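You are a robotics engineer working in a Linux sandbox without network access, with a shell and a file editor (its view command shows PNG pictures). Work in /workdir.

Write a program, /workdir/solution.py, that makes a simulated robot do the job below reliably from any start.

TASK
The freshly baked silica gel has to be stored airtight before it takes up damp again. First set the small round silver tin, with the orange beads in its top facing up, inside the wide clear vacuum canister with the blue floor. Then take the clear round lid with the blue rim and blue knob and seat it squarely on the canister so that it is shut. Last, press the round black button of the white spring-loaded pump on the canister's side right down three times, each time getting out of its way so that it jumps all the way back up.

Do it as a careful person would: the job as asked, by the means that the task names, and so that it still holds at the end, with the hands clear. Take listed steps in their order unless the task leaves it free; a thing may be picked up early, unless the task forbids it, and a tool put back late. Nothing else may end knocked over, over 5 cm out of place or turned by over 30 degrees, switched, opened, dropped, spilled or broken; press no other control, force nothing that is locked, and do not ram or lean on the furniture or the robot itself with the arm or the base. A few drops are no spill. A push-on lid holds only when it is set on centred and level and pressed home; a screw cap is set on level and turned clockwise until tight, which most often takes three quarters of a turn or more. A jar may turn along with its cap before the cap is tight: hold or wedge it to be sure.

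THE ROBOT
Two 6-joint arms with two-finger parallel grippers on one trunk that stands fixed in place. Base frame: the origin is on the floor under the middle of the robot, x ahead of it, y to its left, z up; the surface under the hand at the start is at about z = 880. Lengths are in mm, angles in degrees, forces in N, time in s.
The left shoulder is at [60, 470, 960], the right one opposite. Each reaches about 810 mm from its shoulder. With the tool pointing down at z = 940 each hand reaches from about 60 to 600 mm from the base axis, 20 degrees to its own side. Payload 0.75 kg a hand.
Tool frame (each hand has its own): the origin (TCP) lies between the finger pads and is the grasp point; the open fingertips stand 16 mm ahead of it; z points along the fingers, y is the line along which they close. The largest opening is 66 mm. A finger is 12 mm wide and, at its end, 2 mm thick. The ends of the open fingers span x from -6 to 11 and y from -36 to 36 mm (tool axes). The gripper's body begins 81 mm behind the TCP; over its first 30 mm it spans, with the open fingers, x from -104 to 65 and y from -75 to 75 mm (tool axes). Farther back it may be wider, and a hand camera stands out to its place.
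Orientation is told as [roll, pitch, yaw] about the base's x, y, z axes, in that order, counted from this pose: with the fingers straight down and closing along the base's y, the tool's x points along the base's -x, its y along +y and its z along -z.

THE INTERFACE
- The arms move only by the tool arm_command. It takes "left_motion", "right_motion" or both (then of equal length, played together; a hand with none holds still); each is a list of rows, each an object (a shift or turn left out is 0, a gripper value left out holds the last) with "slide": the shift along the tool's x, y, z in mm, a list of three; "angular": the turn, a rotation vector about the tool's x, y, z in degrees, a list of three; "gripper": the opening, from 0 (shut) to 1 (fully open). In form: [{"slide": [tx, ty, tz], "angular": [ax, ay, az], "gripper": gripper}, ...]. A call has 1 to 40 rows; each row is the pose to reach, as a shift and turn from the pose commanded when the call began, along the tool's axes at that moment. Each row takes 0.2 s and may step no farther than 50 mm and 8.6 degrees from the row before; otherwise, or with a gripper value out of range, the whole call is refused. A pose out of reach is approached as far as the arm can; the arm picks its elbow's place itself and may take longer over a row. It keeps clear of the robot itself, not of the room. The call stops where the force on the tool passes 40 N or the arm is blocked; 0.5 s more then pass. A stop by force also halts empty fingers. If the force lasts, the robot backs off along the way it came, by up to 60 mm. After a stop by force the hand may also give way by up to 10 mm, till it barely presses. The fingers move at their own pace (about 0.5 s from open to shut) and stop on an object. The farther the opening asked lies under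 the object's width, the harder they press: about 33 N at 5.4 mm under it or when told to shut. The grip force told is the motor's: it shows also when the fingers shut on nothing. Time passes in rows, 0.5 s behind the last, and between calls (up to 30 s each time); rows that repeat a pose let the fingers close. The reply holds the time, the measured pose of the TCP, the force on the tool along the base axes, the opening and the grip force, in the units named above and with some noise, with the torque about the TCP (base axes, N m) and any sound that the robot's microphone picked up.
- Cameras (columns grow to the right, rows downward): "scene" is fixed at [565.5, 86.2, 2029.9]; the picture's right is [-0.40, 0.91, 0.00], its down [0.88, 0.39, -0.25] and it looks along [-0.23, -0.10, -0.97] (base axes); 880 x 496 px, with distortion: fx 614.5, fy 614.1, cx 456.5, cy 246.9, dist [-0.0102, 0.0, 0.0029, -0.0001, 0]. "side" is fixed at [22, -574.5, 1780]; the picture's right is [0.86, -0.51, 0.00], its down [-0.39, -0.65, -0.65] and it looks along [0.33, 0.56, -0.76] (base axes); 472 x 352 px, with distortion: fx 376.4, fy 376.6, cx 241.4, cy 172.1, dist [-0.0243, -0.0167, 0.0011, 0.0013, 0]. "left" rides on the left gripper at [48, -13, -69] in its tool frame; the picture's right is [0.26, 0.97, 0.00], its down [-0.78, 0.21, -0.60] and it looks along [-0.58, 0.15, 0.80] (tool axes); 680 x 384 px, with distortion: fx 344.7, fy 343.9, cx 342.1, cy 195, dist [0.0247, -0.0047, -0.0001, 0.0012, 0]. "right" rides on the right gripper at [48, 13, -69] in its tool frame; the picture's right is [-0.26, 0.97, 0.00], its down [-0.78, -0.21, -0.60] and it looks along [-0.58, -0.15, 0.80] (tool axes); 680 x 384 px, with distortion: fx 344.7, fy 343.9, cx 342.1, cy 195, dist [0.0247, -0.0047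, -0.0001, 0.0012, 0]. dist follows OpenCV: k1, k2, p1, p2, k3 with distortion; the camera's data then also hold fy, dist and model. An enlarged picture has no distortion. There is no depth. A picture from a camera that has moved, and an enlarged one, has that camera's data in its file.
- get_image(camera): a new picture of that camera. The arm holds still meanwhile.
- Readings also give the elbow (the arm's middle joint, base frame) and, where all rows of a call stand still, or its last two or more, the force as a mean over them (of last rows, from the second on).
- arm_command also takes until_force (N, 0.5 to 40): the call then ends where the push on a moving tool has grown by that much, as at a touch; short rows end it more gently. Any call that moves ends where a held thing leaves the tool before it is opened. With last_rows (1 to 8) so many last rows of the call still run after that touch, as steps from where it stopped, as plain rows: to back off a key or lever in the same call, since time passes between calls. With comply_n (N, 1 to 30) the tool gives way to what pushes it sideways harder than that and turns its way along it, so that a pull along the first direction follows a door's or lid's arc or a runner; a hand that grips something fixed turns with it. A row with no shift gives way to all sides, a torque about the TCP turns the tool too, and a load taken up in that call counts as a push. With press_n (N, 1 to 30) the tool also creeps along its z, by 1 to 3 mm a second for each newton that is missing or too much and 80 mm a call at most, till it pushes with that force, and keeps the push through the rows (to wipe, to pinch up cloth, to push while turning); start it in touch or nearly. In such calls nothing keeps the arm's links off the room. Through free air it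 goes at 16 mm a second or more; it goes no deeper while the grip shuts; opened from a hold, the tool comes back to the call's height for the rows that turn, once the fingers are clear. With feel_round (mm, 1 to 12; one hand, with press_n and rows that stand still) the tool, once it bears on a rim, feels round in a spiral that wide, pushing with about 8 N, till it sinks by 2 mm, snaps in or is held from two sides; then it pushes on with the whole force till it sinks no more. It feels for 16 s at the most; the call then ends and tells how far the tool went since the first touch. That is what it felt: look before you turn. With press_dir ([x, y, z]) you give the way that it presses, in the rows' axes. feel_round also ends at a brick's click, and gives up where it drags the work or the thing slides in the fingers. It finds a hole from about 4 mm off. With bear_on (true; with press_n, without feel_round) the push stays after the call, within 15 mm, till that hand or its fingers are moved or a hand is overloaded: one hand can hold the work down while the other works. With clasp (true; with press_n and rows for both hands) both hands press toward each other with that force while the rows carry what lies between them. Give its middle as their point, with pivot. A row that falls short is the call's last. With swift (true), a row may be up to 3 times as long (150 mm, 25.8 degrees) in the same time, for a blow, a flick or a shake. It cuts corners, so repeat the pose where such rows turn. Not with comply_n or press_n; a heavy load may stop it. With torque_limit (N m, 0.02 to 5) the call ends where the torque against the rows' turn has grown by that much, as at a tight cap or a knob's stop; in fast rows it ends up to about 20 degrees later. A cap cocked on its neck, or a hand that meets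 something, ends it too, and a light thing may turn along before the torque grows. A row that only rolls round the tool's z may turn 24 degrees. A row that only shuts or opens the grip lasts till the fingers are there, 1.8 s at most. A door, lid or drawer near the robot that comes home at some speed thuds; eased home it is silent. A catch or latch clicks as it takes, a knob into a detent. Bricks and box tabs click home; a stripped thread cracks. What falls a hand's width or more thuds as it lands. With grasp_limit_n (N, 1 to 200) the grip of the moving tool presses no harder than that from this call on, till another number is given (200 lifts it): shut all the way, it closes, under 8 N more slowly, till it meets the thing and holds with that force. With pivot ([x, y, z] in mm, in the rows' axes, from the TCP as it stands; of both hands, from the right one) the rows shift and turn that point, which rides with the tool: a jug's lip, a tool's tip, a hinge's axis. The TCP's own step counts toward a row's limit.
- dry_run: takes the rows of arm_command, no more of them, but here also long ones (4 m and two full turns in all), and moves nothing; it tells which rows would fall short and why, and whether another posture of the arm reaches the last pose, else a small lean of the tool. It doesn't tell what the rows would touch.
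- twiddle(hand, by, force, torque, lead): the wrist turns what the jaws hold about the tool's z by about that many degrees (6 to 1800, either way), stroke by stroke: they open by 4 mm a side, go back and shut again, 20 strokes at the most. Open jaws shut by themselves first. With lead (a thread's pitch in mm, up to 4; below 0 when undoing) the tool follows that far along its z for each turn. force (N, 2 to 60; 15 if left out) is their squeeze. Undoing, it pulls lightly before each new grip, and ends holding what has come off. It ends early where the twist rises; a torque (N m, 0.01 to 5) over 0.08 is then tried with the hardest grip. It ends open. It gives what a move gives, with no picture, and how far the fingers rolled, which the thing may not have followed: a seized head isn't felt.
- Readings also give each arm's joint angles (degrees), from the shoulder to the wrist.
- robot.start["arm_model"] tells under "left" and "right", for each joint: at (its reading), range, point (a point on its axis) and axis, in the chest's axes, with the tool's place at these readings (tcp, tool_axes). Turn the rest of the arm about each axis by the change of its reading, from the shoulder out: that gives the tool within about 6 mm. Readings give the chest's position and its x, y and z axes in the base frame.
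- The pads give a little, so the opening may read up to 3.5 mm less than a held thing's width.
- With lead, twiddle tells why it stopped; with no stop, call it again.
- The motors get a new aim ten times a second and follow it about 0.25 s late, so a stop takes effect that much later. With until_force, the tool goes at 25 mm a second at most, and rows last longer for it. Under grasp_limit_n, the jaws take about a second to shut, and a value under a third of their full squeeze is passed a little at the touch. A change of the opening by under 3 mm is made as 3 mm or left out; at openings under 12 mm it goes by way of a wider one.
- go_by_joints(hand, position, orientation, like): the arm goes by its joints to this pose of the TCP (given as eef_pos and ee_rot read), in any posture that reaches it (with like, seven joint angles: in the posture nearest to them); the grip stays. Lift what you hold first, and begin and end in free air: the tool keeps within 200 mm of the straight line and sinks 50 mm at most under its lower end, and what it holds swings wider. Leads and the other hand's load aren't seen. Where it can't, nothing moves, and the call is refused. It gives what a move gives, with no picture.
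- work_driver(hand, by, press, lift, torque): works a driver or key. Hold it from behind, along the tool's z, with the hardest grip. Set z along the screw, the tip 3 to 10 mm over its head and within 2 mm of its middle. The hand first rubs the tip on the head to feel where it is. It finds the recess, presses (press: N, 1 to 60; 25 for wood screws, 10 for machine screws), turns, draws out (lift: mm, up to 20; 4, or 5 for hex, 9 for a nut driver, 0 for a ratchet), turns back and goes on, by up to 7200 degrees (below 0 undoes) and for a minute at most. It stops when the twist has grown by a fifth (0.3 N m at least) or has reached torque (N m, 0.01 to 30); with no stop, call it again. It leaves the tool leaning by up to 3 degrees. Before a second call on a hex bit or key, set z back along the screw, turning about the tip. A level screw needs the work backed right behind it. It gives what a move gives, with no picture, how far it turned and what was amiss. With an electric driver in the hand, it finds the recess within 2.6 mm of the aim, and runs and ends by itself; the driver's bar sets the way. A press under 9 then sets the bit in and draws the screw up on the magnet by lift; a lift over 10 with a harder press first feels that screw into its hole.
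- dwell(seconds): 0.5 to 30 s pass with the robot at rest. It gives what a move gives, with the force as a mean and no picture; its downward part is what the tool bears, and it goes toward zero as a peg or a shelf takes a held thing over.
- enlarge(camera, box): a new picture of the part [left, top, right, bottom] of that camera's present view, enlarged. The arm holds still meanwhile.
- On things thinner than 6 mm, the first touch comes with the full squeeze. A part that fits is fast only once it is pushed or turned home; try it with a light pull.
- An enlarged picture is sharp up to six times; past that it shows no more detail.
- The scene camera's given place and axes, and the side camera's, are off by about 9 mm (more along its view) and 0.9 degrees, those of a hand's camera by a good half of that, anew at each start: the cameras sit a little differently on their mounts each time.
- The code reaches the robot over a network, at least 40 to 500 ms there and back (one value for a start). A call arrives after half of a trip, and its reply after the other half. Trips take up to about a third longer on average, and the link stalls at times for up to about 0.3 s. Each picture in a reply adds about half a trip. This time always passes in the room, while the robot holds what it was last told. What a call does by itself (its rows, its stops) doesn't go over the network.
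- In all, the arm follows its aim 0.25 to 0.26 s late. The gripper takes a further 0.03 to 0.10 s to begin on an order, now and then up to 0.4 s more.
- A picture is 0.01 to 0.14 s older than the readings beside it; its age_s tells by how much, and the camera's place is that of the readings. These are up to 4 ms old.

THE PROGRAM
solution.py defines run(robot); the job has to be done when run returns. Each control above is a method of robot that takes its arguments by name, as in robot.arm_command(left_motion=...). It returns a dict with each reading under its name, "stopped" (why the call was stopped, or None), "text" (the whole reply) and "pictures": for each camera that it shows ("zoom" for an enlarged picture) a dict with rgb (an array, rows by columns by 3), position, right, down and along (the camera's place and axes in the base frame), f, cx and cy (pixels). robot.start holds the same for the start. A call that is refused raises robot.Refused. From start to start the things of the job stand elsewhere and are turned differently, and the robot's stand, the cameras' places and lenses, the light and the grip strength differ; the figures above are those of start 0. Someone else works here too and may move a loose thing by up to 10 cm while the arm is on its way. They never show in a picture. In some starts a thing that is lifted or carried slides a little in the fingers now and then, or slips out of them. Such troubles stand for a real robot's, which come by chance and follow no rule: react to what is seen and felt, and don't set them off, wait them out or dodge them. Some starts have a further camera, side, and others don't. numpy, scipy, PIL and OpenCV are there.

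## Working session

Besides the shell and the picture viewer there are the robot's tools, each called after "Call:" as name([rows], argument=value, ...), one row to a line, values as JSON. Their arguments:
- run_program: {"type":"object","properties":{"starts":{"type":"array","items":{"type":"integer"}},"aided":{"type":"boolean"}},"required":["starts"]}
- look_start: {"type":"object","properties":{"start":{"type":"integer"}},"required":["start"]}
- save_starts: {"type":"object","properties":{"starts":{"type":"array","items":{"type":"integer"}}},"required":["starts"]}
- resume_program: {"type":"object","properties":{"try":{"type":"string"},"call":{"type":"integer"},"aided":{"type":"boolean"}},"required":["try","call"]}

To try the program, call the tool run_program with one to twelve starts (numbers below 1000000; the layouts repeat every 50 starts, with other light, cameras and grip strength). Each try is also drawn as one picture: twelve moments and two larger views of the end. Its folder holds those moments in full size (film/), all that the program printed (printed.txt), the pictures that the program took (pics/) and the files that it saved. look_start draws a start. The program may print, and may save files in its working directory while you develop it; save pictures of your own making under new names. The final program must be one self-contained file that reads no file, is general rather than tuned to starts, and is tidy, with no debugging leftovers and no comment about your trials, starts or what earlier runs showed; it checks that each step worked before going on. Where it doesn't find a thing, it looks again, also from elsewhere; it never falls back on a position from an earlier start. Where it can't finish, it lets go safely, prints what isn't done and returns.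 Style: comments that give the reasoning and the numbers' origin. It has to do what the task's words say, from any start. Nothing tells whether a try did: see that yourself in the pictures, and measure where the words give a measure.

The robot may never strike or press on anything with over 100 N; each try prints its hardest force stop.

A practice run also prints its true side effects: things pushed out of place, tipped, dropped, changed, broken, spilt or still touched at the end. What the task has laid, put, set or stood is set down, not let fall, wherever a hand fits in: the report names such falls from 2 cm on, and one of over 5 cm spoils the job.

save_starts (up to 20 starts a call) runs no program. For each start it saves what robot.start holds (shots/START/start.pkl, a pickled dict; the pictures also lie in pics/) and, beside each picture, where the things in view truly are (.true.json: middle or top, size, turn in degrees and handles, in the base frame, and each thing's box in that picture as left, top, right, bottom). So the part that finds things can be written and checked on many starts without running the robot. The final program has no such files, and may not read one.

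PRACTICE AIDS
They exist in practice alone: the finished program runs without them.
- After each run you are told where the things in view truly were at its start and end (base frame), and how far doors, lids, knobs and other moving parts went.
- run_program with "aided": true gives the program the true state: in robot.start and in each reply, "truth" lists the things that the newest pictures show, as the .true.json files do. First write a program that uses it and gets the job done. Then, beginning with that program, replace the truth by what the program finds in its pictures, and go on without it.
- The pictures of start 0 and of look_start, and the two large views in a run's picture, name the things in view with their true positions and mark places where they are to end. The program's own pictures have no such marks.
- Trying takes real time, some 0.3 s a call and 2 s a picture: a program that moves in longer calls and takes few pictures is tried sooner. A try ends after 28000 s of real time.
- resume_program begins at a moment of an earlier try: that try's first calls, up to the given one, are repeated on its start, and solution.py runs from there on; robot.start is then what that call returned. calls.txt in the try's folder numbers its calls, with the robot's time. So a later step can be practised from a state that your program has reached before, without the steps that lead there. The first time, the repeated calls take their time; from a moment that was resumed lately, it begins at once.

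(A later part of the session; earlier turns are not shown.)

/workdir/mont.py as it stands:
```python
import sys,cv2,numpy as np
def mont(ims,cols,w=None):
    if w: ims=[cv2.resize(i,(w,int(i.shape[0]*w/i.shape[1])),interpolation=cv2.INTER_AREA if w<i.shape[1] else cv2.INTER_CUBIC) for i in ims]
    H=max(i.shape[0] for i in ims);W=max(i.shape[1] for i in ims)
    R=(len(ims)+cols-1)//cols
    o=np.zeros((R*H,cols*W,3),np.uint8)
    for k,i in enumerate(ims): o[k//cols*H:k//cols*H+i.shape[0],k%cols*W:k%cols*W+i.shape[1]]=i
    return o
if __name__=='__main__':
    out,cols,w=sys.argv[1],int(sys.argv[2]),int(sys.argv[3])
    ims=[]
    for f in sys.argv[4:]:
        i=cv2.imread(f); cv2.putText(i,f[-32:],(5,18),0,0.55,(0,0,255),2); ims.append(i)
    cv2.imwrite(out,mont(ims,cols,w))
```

Call:
run_program(starts=[8,22,19], aided=true)

```text
start 8: the program ran to its end; ended at 141 s after 114 calls; force stops 3, the hardest at 43 N; side effects: none; picture: runs/020_start8/film.png
truly, at the start (base frame, mm): silica gel tin middle [499.0, -295.0, 891.0], turned -97.0 degrees; vacuum canister inside top [405.0, -16.0, 886.0], turned -1.0 degrees; canister lid middle [450.0, 250.0, 898.0], turned 90.0 degrees; vacuum canister middle [405.0, -39.0, 922.0], turned -1.0 degrees; vacuum pump middle [353.0, -165.0, 1014.0], slid to -0.0 (shut 0.0, open 45.0); air valve middle [458.0, -167.0, 922.0], slid to -0.0 (shut 0.0, open 2.0); plate sponge middle [605.0, 570.0, 894.0]; star knob middle [618.0, 402.0, 897.0], turned 68.0 degrees; printed gear middle [623.0, -208.0, 893.0], turned 162.0 degrees; star knob middle [620.0, 341.0, 897.0], turned 36.0 degrees; printed gear middle [623.0, -270.0, 893.0], turned 75.0 degrees
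truly, at the end (base frame, mm): silica gel tin middle [440.0, 9.0, 897.0], turned -82.0 degrees; vacuum canister inside top [409.0, -13.0, 886.0], turned 0.0 degrees; canister lid middle [409.0, -13.0, 984.0], turned 64.0 degrees; vacuum canister middle [409.0, -36.0, 922.0], turned 0.0 degrees; vacuum pump middle [358.0, -163.0, 1014.0], slid to -0.0 (shut 0.0, open 45.0); spiral vase middle [620.0, -450.0, 940.0], turned -43.0 degrees; glue dauber middle [610.0, -580.0, 928.0], turned -90.0 degrees; air valve middle [463.0, -164.0, 922.0], slid to -0.0 (shut 0.0, open 2.0); plate sponge middle [605.0, 570.0, 894.0]; filament spool middle [710.0, -599.0, 1169.0], turned -180.0 degrees; star knob middle [618.0, 402.0, 897.0], turned 68.0 degrees
truly, parts that move: vacuum pump slides from 0 (shut) to 45 (open) mm: -0 at the start, -0 to 45 on the way, -0 at the end; air valve slides from 0 (shut) to 2 (open) mm: -0 at the start, -0 to -0 on the way, -0 at the end; assembly bench drawer three slides from 0 (shut) to 380 (open) mm: 0 at the start, 0 to 0 on the way, 0 at the end; assembly bench drawer two slides from 0 (shut) to 380 (open) mm: 0 at the start, 0 to 0 on the way, 0 at the end; printer twenty-one power switch turns from -9 (shut) to 9 (open) degrees: 9 at the start, 9 to 9 on the way, 9 at the end

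start 22: the program ran to its end; ended at 154 s after 121 calls; force stops 0; side effects: none; picture: runs/020_start22/film.png
truly, at the start (base frame, mm): silica gel tin middle [395.0, -123.0, 891.0], turned 6.0 degrees; vacuum canister inside top [490.0, 110.0, 886.0], turned 0.0 degrees; canister lid middle [450.0, 400.0, 898.0], turned 90.0 degrees; vacuum canister middle [490.0, 87.0, 922.0], turned 0.0 degrees; vacuum pump middle [440.0, -40.0, 1014.0], slid to -0.0 (shut 0.0, open 45.0); glue dauber middle [610.0, -430.0, 928.0], turned -90.0 degrees; filament spool middle [710.0, -449.0, 1169.0], turned -180.0 degrees; glue tin middle [610.0, -520.0, 885.0], turned 90.0 degrees; microfibre cloth middle [502.0, -723.0, 883.0], its own corners [[432.0, -624.0, 883.0], [404.0, -788.0, 883.0], [568.0, -819.0, 883.0], [597.0, -654.0, 883.0]], 100% lying open; air valve middle [545.0, -40.0, 922.0], slid to -0.0 (shut 0.0, open 2.0); spiral vase middle [620.0, -300.0, 940.0], turned -43.0 degrees; belt pulley middle [610.0, 300.0, 889.0], turned -79.0 degrees
truly, at the end (base frame, mm): silica gel tin middle [518.0, 146.0, 897.0], turned 3.0 degrees; vacuum canister inside top [493.0, 111.0, 886.0], turned 0.0 degrees; canister lid middle [493.0, 111.0, 984.0], turned 60.0 degrees; vacuum canister middle [493.0, 88.0, 922.0], turned 0.0 degrees; vacuum pump middle [443.0, -39.0, 1014.0], slid to -0.0 (shut 0.0, open 45.0); glue dauber middle [610.0, -430.0, 928.0], turned -90.0 degrees; filament spool middle [710.0, -449.0, 1169.0], turned -180.0 degrees; glue tin middle [610.0, -520.0, 885.0], turned 90.0 degrees; microfibre cloth middle [502.0, -723.0, 883.0], its own corners [[432.0, -624.0, 883.0], [404.0, -788.0, 883.0], [568.0, -819.0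, 883.0], [597.0, -654.0, 883.0]], 100% lying open; star knob middle [620.0, 491.0, 897.0], turned 36.0 degrees; star knob middle [619.0, 427.0, 897.0], turned 31.0 degrees; star knob middle [618.0, 552.0, 897.0], turned 68.0 degrees; spiral vase middle [620.0, -300.0, 940.0], turned -43.0 degrees
truly, parts that move: vacuum pump slides from 0 (shut) to 45 (open) mm: -0 at the start, -0 to 45 on the way, -0 at the end; air valve slides from 0 (shut) to 2 (open) mm: -0 at the start, -0 to -0 on the way, -0 at the end; assembly bench drawer three slides from 0 (shut) to 380 (open) mm: 0 at the start, 0 to 0 on the way, 0 at the end; assembly bench drawer two slides from 0 (shut) to 380 (open) mm: 0 at the start, 0 to 0 on the way, 0 at the end; printer twenty-one power switch turns from -9 (shut) to 9 (open) degrees: 9 at the start, 9 to 9 on the way, 9 at the end

start 19: the program ran to its end; ended at 156 s after 121 calls; force stops 2, the hardest at 40 N; side effects: none; picture: runs/020_start19/film.png
truly, at the start (base frame, mm): silica gel tin middle [398.0, -225.0, 891.0], turned 56.0 degrees; vacuum canister inside top [490.0, 10.0, 886.0], turned 0.0 degrees; canister lid middle [450.0, 300.0, 898.0], turned 90.0 degrees; vacuum canister middle [490.0, -13.0, 922.0], turned 0.0 degrees; vacuum pump middle [440.0, -140.0, 1014.0], slid to -0.0 (shut 0.0, open 45.0); air valve middle [545.0, -140.0, 922.0], slid to -0.0 (shut 0.0, open 2.0); star knob middle [618.0, 452.0, 897.0], turned 68.0 degrees; star knob middle [620.0, 391.0, 897.0], turned 36.0 degrees; plate sponge middle [605.0, 620.0, 894.0]; star knob middle [619.0, 327.0, 897.0], turned 31.0 degrees
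truly, at the end (base frame, mm): silica gel tin middle [513.0, 38.0, 897.0], turned 66.0 degrees; vacuum canister inside top [490.0, 10.0, 886.0], turned 0.0 degrees; canister lid middle [490.0, 10.0, 984.0], turned 66.0 degrees; vacuum canister middle [490.0, -13.0, 922.0], turned 0.0 degrees; vacuum pump middle [441.0, -140.0, 1014.0], slid to -0.0 (shut 0.0, open 45.0); glue dauber middle [610.0, -530.0, 928.0], turned -90.0 degrees; spiral vase middle [620.0, -400.0, 940.0], turned -43.0 degrees; filament spool middle [710.0, -549.0, 1169.0], turned -180.0 degrees; star knob middle [618.0, 452.0, 897.0], turned 68.0 degrees; glue tin middle [610.0, -620.0, 885.0], turned 90.0 degrees
truly, parts that move: vacuum pump slides from 0 (shut) to 45 (open) mm: -0 at the start, -0 to 45 on the way, -0 at the end; air valve slides from 0 (shut) to 2 (open) mm: -0 at the start, -0 to -0 on the way, -0 at the end; assembly bench drawer three slides from 0 (shut) to 380 (open) mm: 0 at the start, 0 to 0 on the way, 0 at the end; printer twenty-one power switch turns from -9 (shut) to 9 (open) degrees: 9 at the start, 9 to 9 on the way, 9 at the end
```

```bash
cd /workdir && for s in 8 22 19; do echo "== $s"; cat runs/020_start$s/printed.txt; grep -E "TROUBLE|END|stroke|miss|HEARD|stopped|way in|shift|swing|lid tilt|off seat|force" runs/020_start$s/log.txt; done
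```

```text
== 8
shift [-11.6   3.4 -17.3] level [402.8  -3.  879.2]
swing 0.0 20.0
way in 35 -10 [24 24  0] 27.12
off seat [ 42.6 266.8 -81.5]
lid tilt 33
miss [0.2 8.  1.2]
  l [404 -11 983] err [ 1.  -1.7 14.4] [-1.7 -0.6  0. ] sag [ 0 -1 17] F [ 4 -8 17] w 38.8  HEARD snap
off seat [0.8 0.5 3.1]
  r [ 353 -159  971] err [ 1.8  3.7 44.5] [ 4.9 -4.   0.2] sag [0 1 3] F [-5 -5 11] w 1.4 stopped in row 2 (right hand): the force on the tool passed its limit  
stroke 44.1
  r [ 350 -151  972] err [ 5.3 -4.6 42.3] [ 4.2 -4.7 -0.5] sag [ 0 -1 12] F [-8 -8  9] w 0.0 stopped in row 2 (right hand): the force on the tool passed its limit  
stroke 43.9
  r [ 355 -155  970] err [ 0.6  3.  44.8] [ 4.7 -4.1 -0.2] sag [-1 -2 14] F [-8 -8  8] w 0.0 stopped in row 2 (right hand): the force on the tool passed its limit  
stroke 43.95
END [440.0, 9.0, 897.0] 0 [409.0, -13.0, 886.0] [409.0, -13.0, 984.0] 0
== 22
shift [-6.4  2.1  0.6] level [491.1 106.4 879.2]
swing 0.0 20.0
way in 56 -10 [32 32  0] 13.4
off seat [-40.6 289.7 -83.9]
lid tilt 33
miss [  1.7 -11.    1.5]
miss [ 0.6 -0.7  2. ]
  l [488 117 960] err [ 3.1 -2.7 35.3] [-3.1 -3.2  0.8] sag [ 0  1 10] F [ 6 -5 28] w 38.6  HEARD snap
off seat [ 0.1 -0.1  1.6]
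stroke 43.97
stroke 43.26
stroke 43.76
END [518.0, 146.0, 897.0] 0 [493.0, 111.0, 886.0] [493.0, 111.0, 984.0] 0
== 19
shift [ -6.9 -13.2  15.2] level [491.    4.7 880. ]
swing 0.0 20.0
way in 35 0 [24 24  0] 24.92
off seat [-38.6 290.  -81.7]
lid tilt 33
miss [  1.9 -11.4   0.6]
miss [ 0.4 -0.5  1.2]
  l [487  18 972] err [ 2.3 -2.7 35. ] [-2.8 -3.3 -0.5] sag [ 0  1 15] F [ 1 -2 20] w 39.3  HEARD snap
off seat [ 0.5 -0.4  1.5]
stroke 43.25
  r [ 439 -151  956] err [ 0.5  6.2 56.3] [ 4.7 -5.  -0.2] sag [-1  2  8] F [-5 -3 10] w 1.0 stopped in row 2 (right hand): the force on the tool passed its limit  
stroke 43.55
  r [ 439 -148  956] err [ 0.4  3.1 55.9] [ 4.9 -5.8 -0. ] sag [-1  0 18] F [-6 -4 11] w 0.0 stopped in row 2 (right hand): the force on the tool passed its limit  
stroke 43.28
END [513.0, 38.0, 897.0] 0 [490.0, 10.0, 886.0] [490.0, 10.0, 984.0] 0
```

```bash
cd /workdir && ls runs/020_start8 | head -5; python3 mont.py v/end.png 3 500 runs/020_start8/end.jpg runs/020_start22/end.jpg runs/020_start19/end.jpg; ls runs/020_start*/end.jpg
```

```text
calls.txt
end.jpg
film
film.png
fit_001_pump.jpg
runs/020_start19/end.jpg
runs/020_start22/end.jpg
runs/020_start8/end.jpg
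```

View /workdir/v/end.png

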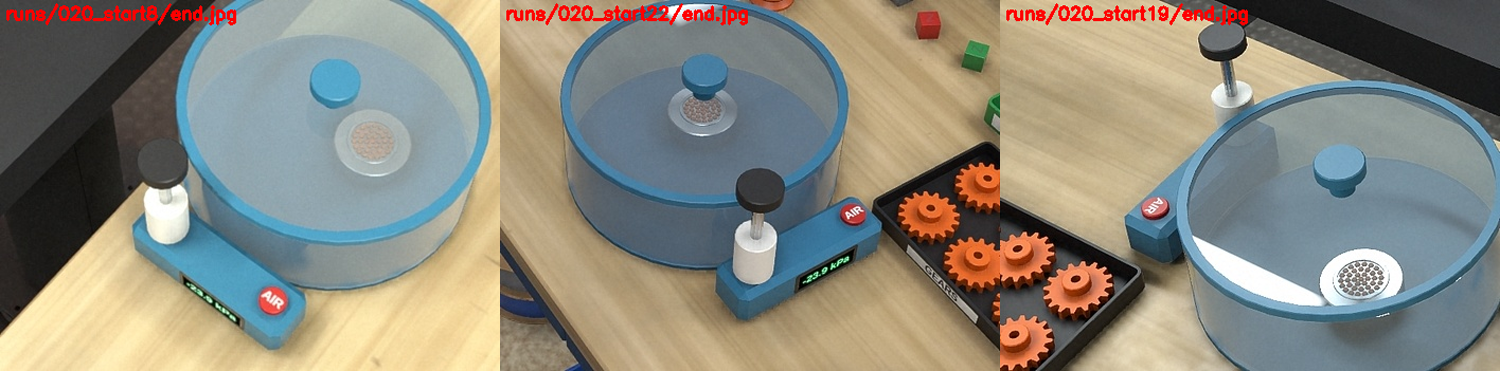

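```bash
cd /workdir && sed -n '/===== pump/,$p' runs/020_start8/log.txt | cut -c1-170
```

```text
===== pump
  fit23 pump S [402.8  -4.3 880. ] [-0.05 -0.24 -0.13] [1.   0.62] true [406.0, -18.0, 886.0]
  r [ 291 -220 1117] err [-0.2  1.  -0.5] [-0.8  0.5 -0.1] sag [1 1 2] F [ -8 -10  -8] w 66.0  
  fit24 button H [ 361.  -157.8 1034.5] [ 1.  -1.7 -0. ] [0.94] true [354.0, -167.0, 1014.0] -0.0
  r [ 343 -177 1092] err [ 1.5 -0.4 -1.2] [-0.1  0.1  0. ] sag [1 0 2] F [1 2 8] w 66.0  
  fit25 button H [ 356.3 -156.2 1032.3] [ 1.1 -2.  -0. ] [0.97] true [354.0, -167.0, 1014.0] -0.0
  r [ 355 -157 1069] err [-0.6  0.  -1.1] [-0.3 -0.1 -0. ] sag [-1  1  3] F [ -8 -11  -5] w 66.0  
  fit26 button H [ 354.3 -155.7 1030.2] [ 1.2 -2.2 -0. ] [0.97] true [354.0, -167.0, 1014.0] -0.0
  r [ 355 -157 1069] err [0.1 1.3 0.2] [-0.2 -0.2 -0. ] sag [0 1 4] F [ -9 -10  -6] w 0.0  
  r [ 353 -157 1059] err [-0.2  0.2  1.3] [ 0.  -0.1 -0. ] sag [0 1 4] F [12 11  7] w 0.0  
  fit27 button H [ 353.5 -155.7 1030.5] [ 1.4 -2.5 -0. ] [0.92] true [354.0, -167.0, 1014.0] -0.0
  r [ 353 -157 1026] err [-0.2  0.5  5.7] [ 0.9 -0.5 -0.2] sag [0 1 3] F [ 4  2 18] w 0.0  
  r [ 353 -157 1006] err [-0.8  0.9 15.4] [ 2.  -1.4  0.1] sag [0 1 3] F [-2 -1 23] w 0.0  
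  r [ 353 -158  986] err [-0.9  1.3 21.2] [ 2.7 -1.8  0.5] sag [0 1 3] F [-6 -5 27] w 0.0  
  r [ 354 -158  978] err [-0.4  2.5 25.1] [ 3.  -2.2  0.3] sag [0 1 3] F [-4 -6 33] w 0.0  
  r [ 353 -159  971] err [ 1.8  3.7 44.5] [ 4.9 -4.   0.2] sag [0 1 3] F [-5 -5 11] w 1.4 stopped in row 2 (right hand): the force on the tool passed its limit  
  r [ 353 -157 1070] err [-0.5  1.9 -9.3] [-0.7  0.9 -0.1] sag [0 1 3] F [ -9 -11  -8] w 0.0  
stroke 44.1
  fit28 button H [ 355.5 -154.1 1030.1] [ 1.4 -2.5 -0. ] [0.83] true [356.0, -166.0, 1014.0] -0.0
  r [ 355 -155 1059] err [ 0.8 -0.4 -0.1] [-0.4  0.3  0.5] sag [ 1 -1 12] F [ 8 11  7] w 0.0  
  fit29 button H [ 355.4 -154.1 1030.4] [ 1.4 -2.5 -0. ] [0.86] true [356.0, -166.0, 1014.0] -0.0
  r [ 355 -155 1027] err [ 1.3 -1.1  2.2] [ 0.3 -0.7 -0.1] sag [ 0 -1 12] F [ 5  4 18] w 0.0  
  r [ 353 -154 1007] err [ 2.3 -2.2 12.1] [ 1.2 -1.6 -0.2] sag [ 0 -1 12] F [-1 -5 20] w 0.0  
  r [ 352 -153  987] err [ 3.4 -3.2 20.2] [ 2.  -2.5 -0.5] sag [ 0 -1 12] F [-1 -7 27] w 0.0  
  r [ 351 -152  979] err [ 4.3 -4.  24.3] [ 2.5 -3.  -0.7] sag [ 0 -1 12] F [ -4 -14  24] w 0.0  
  r [ 350 -151  972] err [ 5.3 -4.6 42.3] [ 4.2 -4.7 -0.5] sag [ 0 -1 12] F [-8 -8  9] w 0.0 stopped in row 2 (right hand): the force on the tool passed its limit  
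  r [ 355 -155 1069] err [ 1.2  0.2 -1.7] [ 0.3 -0.4 -0.2] sag [ 0 -1 12] F [-10 -11 -10] w 0.0  
stroke 43.9
  fit30 button H [ 356.3 -152.7 1030.5] [ 1.5 -2.6 -0. ] [1.] true [357.0, -164.0, 1014.0] -0.0
  r [ 355 -154 1059] err [-0.4  0.5  0.5] [ 0.   0.3 -0.1] sag [-1 -1 14] F [2 2 9] w 0.0  
  fit31 button H [ 356.1 -152.6 1030.4] [ 1.5 -2.5  0. ] [0.86] true [357.0, -164.0, 1014.0] -0.0
  r [ 355 -154 1027] err [0.1 0.5 6. ] [ 0.6 -0.5 -0.1] sag [-1 -2 14] F [ 4  2 18] w 0.0  
  r [ 355 -154 1007] err [ 0.   0.8 14.2] [ 1.7 -1.4 -0.2] sag [-1 -2 14] F [ 1  1 21] w 0.0  
  r [ 355 -154  987] err [-0.1  1.2 22.3] [ 2.6 -2.2  0. ] sag [-1 -2 14] F [-2 -1 26] w 0.0  
  r [ 355 -155  977] err [ 0.1  1.9 26.3] [ 3.  -2.5 -0.1] sag [-1 -2 14] F [-2 -3 32] w 0.0  
  r [ 355 -155  970] err [ 0.6  3.  44.8] [ 4.7 -4.1 -0.2] sag [-1 -2 14] F [-8 -8  8] w 0.0 stopped in row 2 (right hand): the force on the tool passed its limit  
  r [ 355 -154 1069] err [-0.5 -0.6 -1.2] [-0.1 -0.1  0.1] sag [-1 -2 14] F [-10 -11  -9] w 0.0  
stroke 43.95
  fit32 button H [ 358.  -151.5 1030.4] [ 1.5 -2.5  0. ] [0.97] true [358.0, -163.0, 1014.0] -0.0
  r [ 355 -154 1069] err [ 0.3 -0.4 -0.3] [-0.3  0.   0.1] sag [ 0 -1 15] F [-10 -10  -8] w 66.0  
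  r [ 356 -154 1085] err [ 0.8 -0.4  4.3] [-0.  -0.2 -0.1] sag [ 0 -1 15] F [-4 -6 -4] w 66.0  
  r [ 290 -475 1160] err [2.3 0.9 5.4] [ 1.2  0.4 -0.2] sag [-1 -1 11] F [-10   2 -14] w 66.0  
END [440.0, 9.0, 897.0] 0 [409.0, -13.0, 886.0] [409.0, -13.0, 984.0] 0
```

Call:
run_program(starts=[5,28,30,17,38,2,20,33,3,4,6,7], aided=true)

```text
start 5: the program ran to its end; ended at 143 s after 115 calls; force stops 0; side effects: none; picture: runs/021_start5/film.png
truly, at the start (base frame, mm): silica gel tin middle [406.0, -249.0, 891.0], turned -149.0 degrees; vacuum canister inside top [490.0, 10.0, 886.0], turned 0.0 degrees; canister lid middle [450.0, 300.0, 898.0], turned 90.0 degrees; vacuum canister middle [490.0, -13.0, 922.0], turned 0.0 degrees; vacuum pump middle [440.0, -140.0, 1014.0], slid to -0.0 (shut 0.0, open 45.0); air valve middle [545.0, -140.0, 922.0], slid to -0.0 (shut 0.0, open 2.0); star knob middle [618.0, 452.0, 897.0], turned 68.0 degrees; star knob middle [620.0, 391.0, 897.0], turned 36.0 degrees; plate sponge middle [605.0, 620.0, 894.0]; star knob middle [619.0, 327.0, 897.0], turned 31.0 degrees
truly, at the end (base frame, mm): silica gel tin middle [509.0, 49.0, 897.0], turned -135.0 degrees; vacuum canister inside top [490.0, 11.0, 886.0], turned 1.0 degrees; canister lid middle [490.0, 11.0, 984.0], turned 70.0 degrees; vacuum canister middle [491.0, -12.0, 922.0], turned 1.0 degrees; vacuum pump middle [442.0, -140.0, 1014.0], slid to -0.0 (shut 0.0, open 45.0); glue dauber middle [610.0, -530.0, 928.0], turned -90.0 degrees; spiral vase middle [620.0, -400.0, 940.0], turned -43.0 degrees; filament spool middle [710.0, -549.0, 1169.0], turned -180.0 degrees; star knob middle [618.0, 452.0, 897.0], turned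 68.0 degrees; glue tin middle [610.0, -620.0, 885.0], turned 90.0 degrees; star knob middle [620.0, 391.0, 897.0], turned 36.0 degrees; plate sponge middle [605.0, 620.0, 894.0]
truly, parts that move: vacuum pump slides from 0 (shut) to 45 (open) mm: -0 at the start, -0 to 45 on the way, -0 at the end; air valve slides from 0 (shut) to 2 (open) mm: -0 at the start, -0 to -0 on the way, -0 at the end; assembly bench drawer three slides from 0 (shut) to 380 (open) mm: 0 at the start, 0 to 0 on the way, 0 at the end; printer twenty-one power switch turns from -9 (shut) to 9 (open) degrees: 9 at the start, 9 to 9 on the way, 9 at the end

start 28: the program ran to its end; ended at 192 s after 123 calls; force stops 0; side effects: none; picture: runs/021_start28/film.png
truly, at the start (base frame, mm): silica gel tin middle [502.0, -318.0, 891.0], turned -105.0 degrees; vacuum canister inside top [540.0, 60.0, 886.0], turned 0.0 degrees; canister lid middle [500.0, 350.0, 898.0], turned 90.0 degrees; vacuum canister middle [540.0, 37.0, 922.0], turned 0.0 degrees; vacuum pump middle [490.0, -90.0, 1014.0], slid to -0.0 (shut 0.0, open 45.0); glue dauber middle [660.0, -480.0, 928.0], turned -90.0 degrees
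truly, at the end (base frame, mm): silica gel tin middle [577.0, 93.0, 897.0], turned -86.0 degrees; vacuum canister inside top [542.0, 60.0, 886.0], turned 0.0 degrees; canister lid middle [542.0, 60.0, 984.0], turned 64.0 degrees; vacuum canister middle [542.0, 37.0, 922.0], turned 0.0 degrees; vacuum pump middle [491.0, -89.0, 1014.0], slid to -0.0 (shut 0.0, open 45.0); glue dauber middle [660.0, -480.0, 928.0], turned -90.0 degrees
truly, parts that move: vacuum pump slides from 0 (shut) to 45 (open) mm: -0 at the start, -0 to 45 on the way, -0 at the end; air valve slides from 0 (shut) to 2 (open) mm: -0 at the start, -0 to -0 on the way, -0 at the end; assembly bench drawer three slides from 0 (shut) to 380 (open) mm: 0 at the start, 0 to 0 on the way, 0 at the end; assembly bench drawer two slides from 0 (shut) to 380 (open) mm: 0 at the start, 0 to 0 on the way, 0 at the end; printer twenty-one power switch turns from -9 (shut) to 9 (open) degrees: 9 at the start, 9 to 9 on the way, 9 at the end

start 30: the program ran to its end; ended at 143 s after 126 calls; force stops 1, the hardest at 40 N; side effects: none; picture: runs/021_start30/film.png
truly, at the start (base frame, mm): silica gel tin middle [446.0, -282.0, 891.0], turned 93.0 degrees; vacuum canister inside top [590.0, 10.0, 886.0], turned 0.0 degrees; canister lid middle [550.0, 300.0, 898.0], turned 90.0 degrees; vacuum canister middle [590.0, -13.0, 922.0], turned 0.0 degrees; vacuum pump middle [540.0, -140.0, 1014.0], slid to -0.0 (shut 0.0, open 45.0)
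truly, at the end (base frame, mm): silica gel tin middle [631.0, 42.0, 897.0], turned 116.0 degrees; vacuum canister inside top [590.0, 10.0, 886.0], turned 0.0 degrees; canister lid middle [590.0, 10.0, 984.0], turned 69.0 degrees; vacuum canister middle [590.0, -13.0, 922.0], turned 0.0 degrees; vacuum pump middle [541.0, -140.0, 1014.0], slid to -0.0 (shut 0.0, open 45.0)
truly, parts that move: vacuum pump slides from 0 (shut) to 45 (open) mm: -0 at the start, -0 to 45 on the way, -0 at the end; air valve slides from 0 (shut) to 2 (open) mm: -0 at the start, -0 to -0 on the way, -0 at the end; assembly bench drawer three slides from 0 (shut) to 380 (open) mm: 0 at the start, 0 to 0 on the way, 0 at the end; assembly bench drawer two slides from 0 (shut) to 380 (open) mm: 0 at the start, 0 to 0 on the way, 0 at the end; printer twenty-one power switch turns from -9 (shut) to 9 (open) degrees: 9 at the start, 9 to 9 on the way, 9 at the end

start 17: the program ran to its end; ended at 147 s after 117 calls; force stops 0; side effects: none; picture: runs/021_start17/film.png
truly, at the start (base frame, mm): silica gel tin middle [387.0, -315.0, 891.0], turned -94.0 degrees; vacuum canister inside top [490.0, 10.0, 886.0], turned 0.0 degrees; canister lid middle [450.0, 300.0, 898.0], turned 90.0 degrees; vacuum canister middle [490.0, -13.0, 922.0], turned 0.0 degrees; vacuum pump middle [440.0, -140.0, 1014.0], slid to -0.0 (shut 0.0, open 45.0); air valve middle [545.0, -140.0, 922.0], slid to -0.0 (shut 0.0, open 2.0)
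truly, at the end (base frame, mm): silica gel tin middle [512.0, 49.0, 897.0], turned -71.0 degrees; vacuum canister inside top [492.0, 12.0, 886.0], turned 0.0 degrees; canister lid middle [492.0, 12.0, 984.0], turned 68.0 degrees; vacuum canister middle [492.0, -11.0, 922.0], turned 0.0 degrees; vacuum pump middle [442.0, -138.0, 1014.0], slid to -0.0 (shut 0.0, open 45.0); glue dauber middle [610.0, -530.0, 928.0], turned -90.0 degrees; spiral vase middle [620.0, -400.0, 940.0], turned -43.0 degrees; filament spool middle [710.0, -549.0, 1169.0], turned -180.0 degrees; star knob middle [618.0, 452.0, 897.0], turned 68.0 degrees; glue tin middle [610.0, -620.0, 885.0], turned 90.0 degrees; star knob middle [620.0, 391.0, 897.0], turned 36.0 degrees; plate sponge middle [605.0, 620.0, 894.0]
truly, parts that move: vacuum pump slides from 0 (shut) to 45 (open) mm: -0 at the start, -0 to 45 on the way, -0 at the end; air valve slides from 0 (shut) to 2 (open) mm: -0 at the start, -0 to -0 on the way, -0 at the end; assembly bench drawer three slides from 0 (shut) to 380 (open) mm: 0 at the start, 0 to 0 on the way, 0 at the end; assembly bench drawer two slides from 0 (shut) to 380 (open) mm: 0 at the start, 0 to 0 on the way, 0 at the end; printer twenty-one power switch turns from -9 (shut) to 9 (open) degrees: 9 at the start, 9 to 9 on the way, 9 at the end

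start 38: the program ran to its end; ended at 186 s after 117 calls; force stops 0; side effects: none; picture: runs/021_start38/film.png
truly, at the start (base frame, mm): silica gel tin middle [438.0, -344.0, 891.0], turned 147.0 degrees; vacuum canister inside top [472.0, -61.0, 886.0], turned -7.0 degrees; canister lid middle [500.0, 300.0, 898.0], turned 90.0 degrees; vacuum canister middle [469.0, -84.0, 922.0], turned -7.0 degrees; vacuum pump middle [404.0, -204.0, 1014.0], slid to -0.0 (shut 0.0, open 45.0); air valve middle [509.0, -216.0, 922.0], slid to -0.0 (shut 0.0, open 2.0)
truly, at the end (base frame, mm): silica gel tin middle [499.0, -28.0, 897.0], turned 174.0 degrees; vacuum canister inside top [474.0, -59.0, 886.0], turned -6.0 degrees; canister lid middle [474.0, -59.0, 984.0], turned 55.0 degrees; vacuum canister middle [472.0, -82.0, 922.0], turned -6.0 degrees; vacuum pump middle [408.0, -202.0, 1014.0], slid to -0.0 (shut 0.0, open 45.0); air valve middle [512.0, -214.0, 922.0], slid to -0.0 (shut 0.0, open 2.0); glue dauber middle [660.0, -530.0, 928.0], turned -90.0 degrees
truly, parts that move: vacuum pump slides from 0 (shut) to 45 (open) mm: -0 at the start, -0 to 45 on the way, -0 at the end; air valve slides from 0 (shut) to 2 (open) mm: -0 at the start, -0 to -0 on the way, -0 at the end; assembly bench drawer three slides from 0 (shut) to 380 (open) mm: 0 at the start, 0 to 0 on the way, 0 at the end; assembly bench drawer two slides from 0 (shut) to 380 (open) mm: 0 at the start, 0 to 0 on the way, 0 at the end; printer twenty-one power switch turns from -9 (shut) to 9 (open) degrees: 9 at the start, 9 to 9 on the way, 9 at the end

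start 2: the program ran to its end; ended at 148 s after 117 calls; force stops 0; side effects: none; picture: runs/021_start2/film.png
truly, at the start (base frame, mm): silica gel tin middle [503.0, -224.0, 891.0], turned -75.0 degrees; vacuum canister inside top [490.0, 10.0, 886.0], turned 0.0 degrees; canister lid middle [450.0, 300.0, 898.0], turned 90.0 degrees; vacuum canister middle [490.0, -13.0, 922.0], turned 0.0 degrees; vacuum pump middle [440.0, -140.0, 1014.0], slid to -0.0 (shut 0.0, open 45.0); air valve middle [545.0, -140.0, 922.0], slid to -0.0 (shut 0.0, open 2.0); star knob middle [618.0, 452.0, 897.0], turned 68.0 degrees; star knob middle [620.0, 391.0, 897.0], turned 36.0 degrees; plate sponge middle [605.0, 620.0, 894.0]; star knob middle [619.0, 327.0, 897.0], turned 31.0 degrees
truly, at the end (base frame, mm): silica gel tin middle [517.0, 42.0, 897.0], turned -59.0 degrees; vacuum canister inside top [494.0, 13.0, 886.0], turned 0.0 degrees; canister lid middle [494.0, 13.0, 984.0], turned 65.0 degrees; vacuum canister middle [494.0, -10.0, 922.0], turned 0.0 degrees; vacuum pump middle [444.0, -137.0, 1014.0], slid to -0.0 (shut 0.0, open 45.0); glue dauber middle [610.0, -530.0, 928.0], turned -90.0 degrees; spiral vase middle [620.0, -400.0, 940.0], turned -43.0 degrees; filament spool middle [710.0, -549.0, 1169.0], turned -180.0 degrees; star knob middle [618.0, 452.0, 897.0], turned 68.0 degrees; star knob middle [620.0, 391.0, 897.0], turned 36.0 degrees; glue tin middle [610.0, -620.0, 885.0], turned 90.0 degrees
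truly, parts that move: vacuum pump slides from 0 (shut) to 45 (open) mm: -0 at the start, -0 to 45 on the way, -0 at the end; air valve slides from 0 (shut) to 2 (open) mm: -0 at the start, -0 to -0 on the way, -0 at the end; assembly bench drawer three slides from 0 (shut) to 380 (open) mm: 0 at the start, 0 to 0 on the way, 0 at the end; printer twenty-one power switch turns from -9 (shut) to 9 (open) degrees: 9 at the start, 9 to 9 on the way, 9 at the end

start 20: the program ran to its end; ended at 130 s after 116 calls; force stops 0; side effects: none; picture: runs/021_start20/film.png
truly, at the start (base frame, mm): silica gel tin middle [520.0, -177.0, 891.0], turned 106.0 degrees; vacuum canister inside top [490.0, 60.0, 886.0], turned 0.0 degrees; canister lid middle [450.0, 350.0, 898.0], turned 90.0 degrees; vacuum canister middle [490.0, 37.0, 922.0], turned 0.0 degrees; vacuum pump middle [440.0, -90.0, 1014.0], slid to -0.0 (shut 0.0, open 45.0); air valve middle [545.0, -90.0, 922.0], slid to -0.0 (shut 0.0, open 2.0)
truly, at the end (base frame, mm): silica gel tin middle [506.0, 75.0, 897.0], turned 127.0 degrees; vacuum canister inside top [492.0, 58.0, 886.0], turned -1.0 degrees; canister lid middle [492.0, 58.0, 984.0], turned 61.0 degrees; vacuum canister middle [491.0, 35.0, 922.0], turned -1.0 degrees; vacuum pump middle [440.0, -92.0, 1014.0], slid to -0.0 (shut 0.0, open 45.0); glue dauber middle [610.0, -480.0, 928.0], turned -90.0 degrees; spiral vase middle [620.0, -350.0, 940.0], turned -43.0 degrees; filament spool middle [710.0, -499.0, 1169.0], turned -180.0 degrees; glue tin middle [610.0, -570.0, 885.0], turned 90.0 degrees; star knob middle [618.0, 502.0, 897.0], turned 68.0 degrees; star knob middle [620.0, 441.0, 897.0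], turned 36.0 degrees; star knob middle [619.0, 377.0, 897.0], turned 31.0 degrees
truly, parts that move: vacuum pump slides from 0 (shut) to 45 (open) mm: -0 at the start, -0 to 45 on the way, -0 at the end; air valve slides from 0 (shut) to 2 (open) mm: -0 at the start, -0 to -0 on the way, -0 at the end; assembly bench drawer three slides from 0 (shut) to 380 (open) mm: 0 at the start, 0 to 0 on the way, 0 at the end; assembly bench drawer two slides from 0 (shut) to 380 (open) mm: 0 at the start, 0 to 0 on the way, 0 at the end

start 33: the program ran to its end; ended at 179 s after 132 calls; force stops 1, the hardest at 40 N; side effects: none; picture: runs/021_start33/film.png
truly, at the start (base frame, mm): silica gel tin middle [480.0, -245.0, 891.0], turned -91.0 degrees; vacuum canister inside top [490.0, 10.0, 886.0], turned 0.0 degrees; canister lid middle [450.0, 300.0, 898.0], turned 90.0 degrees; vacuum canister middle [490.0, -13.0, 922.0], turned 0.0 degrees; vacuum pump middle [440.0, -140.0, 1014.0], slid to -0.0 (shut 0.0, open 45.0); air valve middle [545.0, -140.0, 922.0], slid to -0.0 (shut 0.0, open 2.0)
truly, at the end (base frame, mm): silica gel tin middle [521.0, 40.0, 897.0], turned -72.0 degrees; vacuum canister inside top [491.0, 9.0, 886.0], turned 0.0 degrees; canister lid middle [491.0, 9.0, 984.0], turned 64.0 degrees; vacuum canister middle [491.0, -14.0, 922.0], turned 0.0 degrees; vacuum pump middle [441.0, -141.0, 1014.0], slid to -0.0 (shut 0.0, open 45.0); glue dauber middle [610.0, -530.0, 928.0], turned -90.0 degrees; spiral vase middle [620.0, -400.0, 940.0], turned -43.0 degrees; filament spool middle [710.0, -549.0, 1169.0], turned -180.0 degrees; star knob middle [618.0, 452.0, 897.0], turned 68.0 degrees;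 glue tin middle [610.0, -620.0, 885.0], turned 90.0 degrees; star knob middle [620.0, 391.0, 897.0], turned 36.0 degrees
truly, parts that move: vacuum pump slides from 0 (shut) to 45 (open) mm: -0 at the start, -0 to 45 on the way, -0 at the end; air valve slides from 0 (shut) to 2 (open) mm: -0 at the start, -0 to -0 on the way, -0 at the end; assembly bench drawer three slides from 0 (shut) to 380 (open) mm: 0 at the start, 0 to 0 on the way, 0 at the end; assembly bench drawer two slides from 0 (shut) to 380 (open) mm: 0 at the start, 0 to 0 on the way, 0 at the end; printer twenty-one power switch turns from -9 (shut) to 9 (open) degrees: 9 at the start, 9 to 9 on the way, 9 at the end
the right hand was stopped on its way; looking again

start 3: the program ran to its end; ended at 227 s after 179 calls; force stops 1, the hardest at 40 N; side effects: none; picture: runs/021_start3/film.png
truly, at the start (base frame, mm): silica gel tin middle [352.0, -226.0, 891.0], turned 165.0 degrees; vacuum canister inside top [490.0, 60.0, 886.0], turned 0.0 degrees; canister lid middle [450.0, 350.0, 898.0], turned 90.0 degrees; vacuum canister middle [490.0, 37.0, 922.0], turned 0.0 degrees; vacuum pump middle [440.0, -90.0, 1014.0], slid to -0.0 (shut 0.0, open 45.0); air valve middle [545.0, -90.0, 922.0], slid to -0.0 (shut 0.0, open 2.0)
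truly, at the end (base frame, mm): silica gel tin middle [507.0, 77.0, 897.0], turned 173.0 degrees; vacuum canister inside top [489.0, 57.0, 886.0], turned 0.0 degrees; canister lid middle [489.0, 57.0, 984.0], turned 64.0 degrees; vacuum canister middle [489.0, 34.0, 922.0], turned 0.0 degrees; vacuum pump middle [440.0, -93.0, 1014.0], slid to -0.0 (shut 0.0, open 45.0); glue dauber middle [610.0, -480.0, 928.0], turned -90.0 degrees; filament spool middle [710.0, -499.0, 1169.0], turned -180.0 degrees; spiral vase middle [620.0, -350.0, 940.0], turned -43.0 degrees; glue tin middle [610.0, -570.0, 885.0], turned 90.0 degrees; star knob middle [618.0, 502.0, 897.0], turned 68.0 degrees; star knob middle [620.0, 441.0, 897.0], turned 36.0 degrees; star knob middle [619.0, 377.0, 897.0], turned 31.0 degrees
truly, parts that move: vacuum pump slides from 0 (shut) to 45 (open) mm: -0 at the start, -0 to 45 on the way, -0 at the end; air valve slides from 0 (shut) to 2 (open) mm: -0 at the start, -0 to -0 on the way, -0 at the end; assembly bench drawer three slides from 0 (shut) to 380 (open) mm: 0 at the start, 0 to 0 on the way, 0 at the end; assembly bench drawer two slides from 0 (shut) to 380 (open) mm: 0 at the start, 0 to 0 on the way, 0 at the end; printer twenty-one power switch turns from -9 (shut) to 9 (open) degrees: 9 at the start, 9 to 9 on the way, 9 at the end
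the tin isn't where it was; looking again
the right hand was stopped on its way; looking again
the right hand can't reach [574. 481. 958.]; looking again
the right hand can't reach [568. 408. 961.]; looking again

start 4: the program ran to its end; ended at 116 s after 86 calls; force stops 6, the hardest at 40 N; side effects: canister was pushed out of place; picture: runs/021_start4/film.png
truly, at the start (base frame, mm): silica gel tin middle [487.0, -231.0, 891.0], turned -10.0 degrees; vacuum canister inside top [490.0, 60.0, 886.0], turned 0.0 degrees; canister lid middle [450.0, 350.0, 898.0], turned 90.0 degrees; vacuum canister middle [490.0, 37.0, 922.0], turned 0.0 degrees; vacuum pump middle [440.0, -90.0, 1014.0], slid to -0.0 (shut 0.0, open 45.0); glue dauber middle [610.0, -480.0, 928.0], turned -90.0 degrees; filament spool middle [710.0, -499.0, 1169.0], turned -180.0 degrees; spiral vase middle [620.0, -350.0, 940.0], turned -43.0 degrees; glue tin middle [610.0, -570.0, 885.0], turned 90.0 degrees
truly, at the end (base frame, mm): silica gel tin middle [472.0, 37.0, 930.0], turned -16.0 degrees; vacuum canister inside top [419.0, 103.0, 945.0], turned -6.0 degrees; canister lid middle [430.0, 74.0, 1038.0], turned 50.0 degrees; vacuum canister middle [420.0, 70.0, 974.0], turned -6.0 degrees; vacuum pump middle [364.0, -73.0, 1033.0], slid to -0.0 (shut 0.0, open 45.0); air valve middle [456.0, -56.0, 929.0], slid to -0.0 (shut 0.0, open 2.0); belt pulley middle [610.0, 250.0, 889.0], turned -79.0 degrees; printed gear middle [623.0, -108.0, 893.0], turned 162.0 degrees; belt pulley middle [685.0, 215.0, 889.0], turned 174.0 degrees; printed gear middle [623.0, -170.0, 893.0], turned 75.0 degrees; printed gear middle [688.0, -109.0, 893.0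], turned 28.0 degrees; belt pulley middle [680.0, 285.0, 889.0], turned -147.0 degrees; parts tray middle [655.0, -170.0, 889.0], turned -90.0 degrees; printed gear middle [687.0, -170.0, 893.0], turned -78.0 degrees; test cube middle [785.0, 85.0, 890.0], turned 151.0 degrees; printed gear middle [623.0, -232.0, 893.0], turned -35.0 degrees
truly, parts that move: vacuum pump slides from 0 (shut) to 45 (open) mm: -0 at the start, -0 to -0 on the way, -0 at the end; air valve slides from 0 (shut) to 2 (open) mm: -0 at the start, -0 to -0 on the way, -0 at the end; assembly bench drawer three slides from 0 (shut) to 380 (open) mm: 0 at the start, 0 to 0 on the way, 0 at the end; assembly bench drawer two slides from 0 (shut) to 380 (open) mm: 0 at the start, 0 to 0 on the way, 0 at the end; printer twenty-one power switch turns from -9 (shut) to 9 (open) degrees: 9 at the start, 9 to 9 on the way, 9 at the end
the tin isn't where it was; looking again
something is in the way under the left hand; looking again
the left hand was stopped on its way; looking again
the left hand was stopped on its way; looking again
the left hand was stopped on its way; looking again
the left hand was stopped on its way; looking again
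the left hand was stopped on its way; looking again
the left hand was stopped on its way; looking again
the left hand was stopped on its way; looking again
the left hand was stopped on its way; looking again
Not done: shut the lid, press the pump three times
While clearing away: the left hand was stopped on its way
While clearing away: the left hand was stopped on its way

start 6: the program ran to its end; ended at 163 s after 120 calls; force stops 0; side effects: none; picture: runs/021_start6/film.png
truly, at the start (base frame, mm): silica gel tin middle [418.0, -260.0, 891.0], turned -30.0 degrees; vacuum canister inside top [490.0, 10.0, 886.0], turned 0.0 degrees; canister lid middle [450.0, 300.0, 898.0], turned 90.0 degrees; vacuum canister middle [490.0, -13.0, 922.0], turned 0.0 degrees; vacuum pump middle [440.0, -140.0, 1014.0], slid to -0.0 (shut 0.0, open 45.0); air valve middle [545.0, -140.0, 922.0], slid to -0.0 (shut 0.0, open 2.0); star knob middle [618.0, 452.0, 897.0], turned 68.0 degrees; star knob middle [620.0, 391.0, 897.0], turned 36.0 degrees; plate sponge middle [605.0, 620.0, 894.0]; printed gear middle [623.0, -158.0, 893.0], turned 162.0 degrees; star knob middle [619.0, 327.0, 897.0], turned 31.0 degrees; printed gear middle [623.0, -220.0, 893.0], turned 75.0 degrees; printed gear middle [623.0, -282.0, 893.0], turned -35.0 degrees
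truly, at the end (base frame, mm): silica gel tin middle [519.0, 38.0, 897.0], turned -11.0 degrees; vacuum canister inside top [491.0, 12.0, 886.0], turned 0.0 degrees; canister lid middle [491.0, 12.0, 984.0], turned 66.0 degrees; vacuum canister middle [492.0, -11.0, 922.0], turned 0.0 degrees; vacuum pump middle [442.0, -138.0, 1014.0], slid to -0.0 (shut 0.0, open 45.0); glue dauber middle [610.0, -530.0, 928.0], turned -90.0 degrees; spiral vase middle [620.0, -400.0, 940.0], turned -43.0 degrees; filament spool middle [710.0, -549.0, 1169.0], turned -180.0 degrees; star knob middle [618.0, 452.0, 897.0], turned 68.0 degrees; glue tin middle [610.0, -620.0, 885.0], turned 90.0 degrees; star knob middle [620.0, 391.0, 897.0], turned 36.0 degrees; plate sponge middle [605.0, 620.0, 894.0]
truly, parts that move: vacuum pump slides from 0 (shut) to 45 (open) mm: -0 at the start, -0 to 45 on the way, -0 at the end; air valve slides from 0 (shut) to 2 (open) mm: -0 at the start, -0 to -0 on the way, -0 at the end; assembly bench drawer three slides from 0 (shut) to 380 (open) mm: 0 at the start, 0 to 0 on the way, 0 at the end; assembly bench drawer two slides from 0 (shut) to 380 (open) mm: 0 at the start, 0 to 0 on the way, 0 at the end; printer twenty-one power switch turns from -9 (shut) to 9 (open) degrees: 9 at the start, 9 to 9 on the way, 9 at the end

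start 7: the program ran to its end; ended at 70 s after 58 calls; force stops 0; side effects: none; picture: runs/021_start7/film.png
truly, at the start (base frame, mm): silica gel tin middle [398.0, -283.0, 891.0], turned -141.0 degrees; vacuum canister inside top [490.0, 10.0, 886.0], turned 0.0 degrees; canister lid middle [450.0, 300.0, 898.0], turned 90.0 degrees; vacuum canister middle [490.0, -13.0, 922.0], turned 0.0 degrees; vacuum pump middle [440.0, -140.0, 1014.0], slid to -0.0 (shut 0.0, open 45.0); air valve middle [545.0, -140.0, 922.0], slid to -0.0 (shut 0.0, open 2.0)
truly, at the end (base frame, mm): silica gel tin middle [398.0, -283.0, 891.0], turned -141.0 degrees; vacuum canister inside top [490.0, 10.0, 886.0], turned 0.0 degrees; canister lid middle [450.0, 300.0, 898.0], turned 90.0 degrees; vacuum canister middle [490.0, -13.0, 922.0], turned 0.0 degrees; vacuum pump middle [440.0, -140.0, 1014.0], slid to -0.0 (shut 0.0, open 45.0); glue dauber middle [610.0, -530.0, 928.0], turned -90.0 degrees; spiral vase middle [620.0, -400.0, 940.0], turned -43.0 degrees; star knob middle [618.0, 452.0, 897.0], turned 68.0 degrees; star knob middle [620.0, 391.0, 897.0], turned 36.0 degrees; plate sponge middle [605.0, 620.0, 894.0]; glue tin middle [610.0, -620.0, 885.0], turned 90.0 degrees
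truly, parts that move: vacuum pump slides from 0 (shut) to 45 (open) mm: -0 at the start, -0 to -0 on the way, -0 at the end; air valve slides from 0 (shut) to 2 (open) mm: -0 at the start, -0 to -0 on the way, -0 at the end; assembly bench drawer three slides from 0 (shut) to 380 (open) mm: 0 at the start, 0 to 0 on the way, 0 at the end
the right hand doesn't see the canister; looking again
the right hand doesn't see the canister; looking again
the right hand doesn't see the canister; looking again
the right hand doesn't see the canister; looking again
the right hand doesn't see the canister; looking again
the right hand doesn't see the canister; looking again
the right hand doesn't see the canister; looking again
the right hand doesn't see the canister; looking again
the right hand doesn't see the canister; looking again
Not done: put the tin into the canister, shut the lid, press the pump three times
```

```bash
cd /workdir && for s in 5 28 30 17 38 2 20 33 6; do echo "== $s"; grep -E "TROUBLE|stroke|miss|HEARD|stopped|way in" runs/021_start$s/log.txt | cut -c1-130; done
```

```text
== 5
way in 35 0 [24 32  0] 26.64
miss [ -1.8 -11.6   0.9]
  l [490  19 984] err [ 0.2 -0.4 14.3] [-1.5 -0.9  0.2] sag [ 0  0 21] F [  8 -10  16] w 38.9  HEARD snap
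stroke 43.39
stroke 43.81
stroke 43.42
== 28
way in 56 -10 [40 32  0] 19.28
miss [-1.3 -5.7  0.7]
miss [ 0.6 -0.9  1.4]
  l [538  66 955] err [ 3.2 -1.9 42. ] [-3.1 -3.3  0. ] sag [ 0 -1 15] F [11 -9 29] w 39.1  HEARD snap
stroke 43.53
stroke 44.98
stroke 43.2
== 30
way in 56 0 [40 40  0] 18.42
miss [ 8.5 -8.4  0.9]
miss [-0.5  0.2  1.2]
  l [587  16 947] err [ 2.   0.3 49.3] [-2.5 -4.6 -0.6] sag [-2  1 26] F [ 2 -1 21] w 39.0  HEARD snap
stroke 43.41
stroke 42.91
  r [ 529 -158  937] err [ 8.9 18.7 81.1] [ 6.6 -8.3  0.7] sag [ 3  0 10] F [-2 -2  9] w 0.0 stopped in row 2 (right hand): the fo
stroke 42.99
== 17
way in 35 0 [24 32  0] 27.08
miss [-1.2 -4.1  1.4]
  l [488  15 982] err [-0.2 -0.4 14.4] [-1.  -1.5 -0. ] sag [-2  0 11] F [ 10 -10  18] w 39.2  HEARD snap
stroke 43.42
stroke 43.66
stroke 44.22
== 38
way in 35 0 [24 24  0] 25.98
miss [14.7  5.   0.3]
miss [0.25 0.06 0.8 ]
  l [459 -71 974] err [ 1.6 -0.5 34.7] [-2.5 -2.9 -0.3] sag [-2  2 14] F [  9 -12  26] w 38.8  HEARD snap
stroke 42.85
stroke 42.69
stroke 42.79
== 2
way in 35 0 [24 24  0] 24.86
miss [ 5.7 -1.8  1.5]
miss [ 0.2 -0.4  1.8]
  l [487   6 972] err [ 0.4 -0.3 21. ] [-1.7 -1.6 -0.4] sag [ 0  0 19] F [ 6 -8 18] w 39.1  HEARD snap
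stroke 43.36
stroke 43.3
stroke 43.84
== 20
way in 35 0 [ 8 16  0] 19.6
miss [-1.2 -2.7  0.9]
  l [488  62 985] err [ 1.8 -1.7 14.4] [-0.9 -1.   0. ] sag [ 2  0 13] F [ 8 -8 18] w 39.1  HEARD snap
stroke 43.46
stroke 43.24
stroke 43.07
== 33
way in 35 0 [24 32  0] 25.61
  r [508  41 966] err [-1.5 -0.3 -2.4] [-0.5  0.6  0.1] sag [-1 -1 10] F [-15 -17  -7] w 63.7 stopped in row 4 (right hand): the f
TROUBLE the right hand was stopped on its way
way in 35 0 [24 32  0] 25.53
miss [2.1 5.2 0.8]
miss [ 0.7 -1.2  1.1]
  l [490   7 974] err [ 0.4 -0.8 21. ] [-1.3 -1.4 -0.3] sag [ 0 -1 13] F [ 5 -8 19] w 39.0  HEARD snap
stroke 43.94
stroke 43.48
stroke 43.52
== 6
way in 35 0 [24 24  0] 24.91
miss [ 6.7 -2.9  0.9]
miss [0.2 0.  1.2]
  l [484   5 959] err [ 2.4  0.4 42. ] [-3.  -3.7 -1.2] sag [ 0  1 21] F [ 12 -11  29] w 39.2  HEARD snap
stroke 43.25
stroke 43.23
stroke 44.08
```

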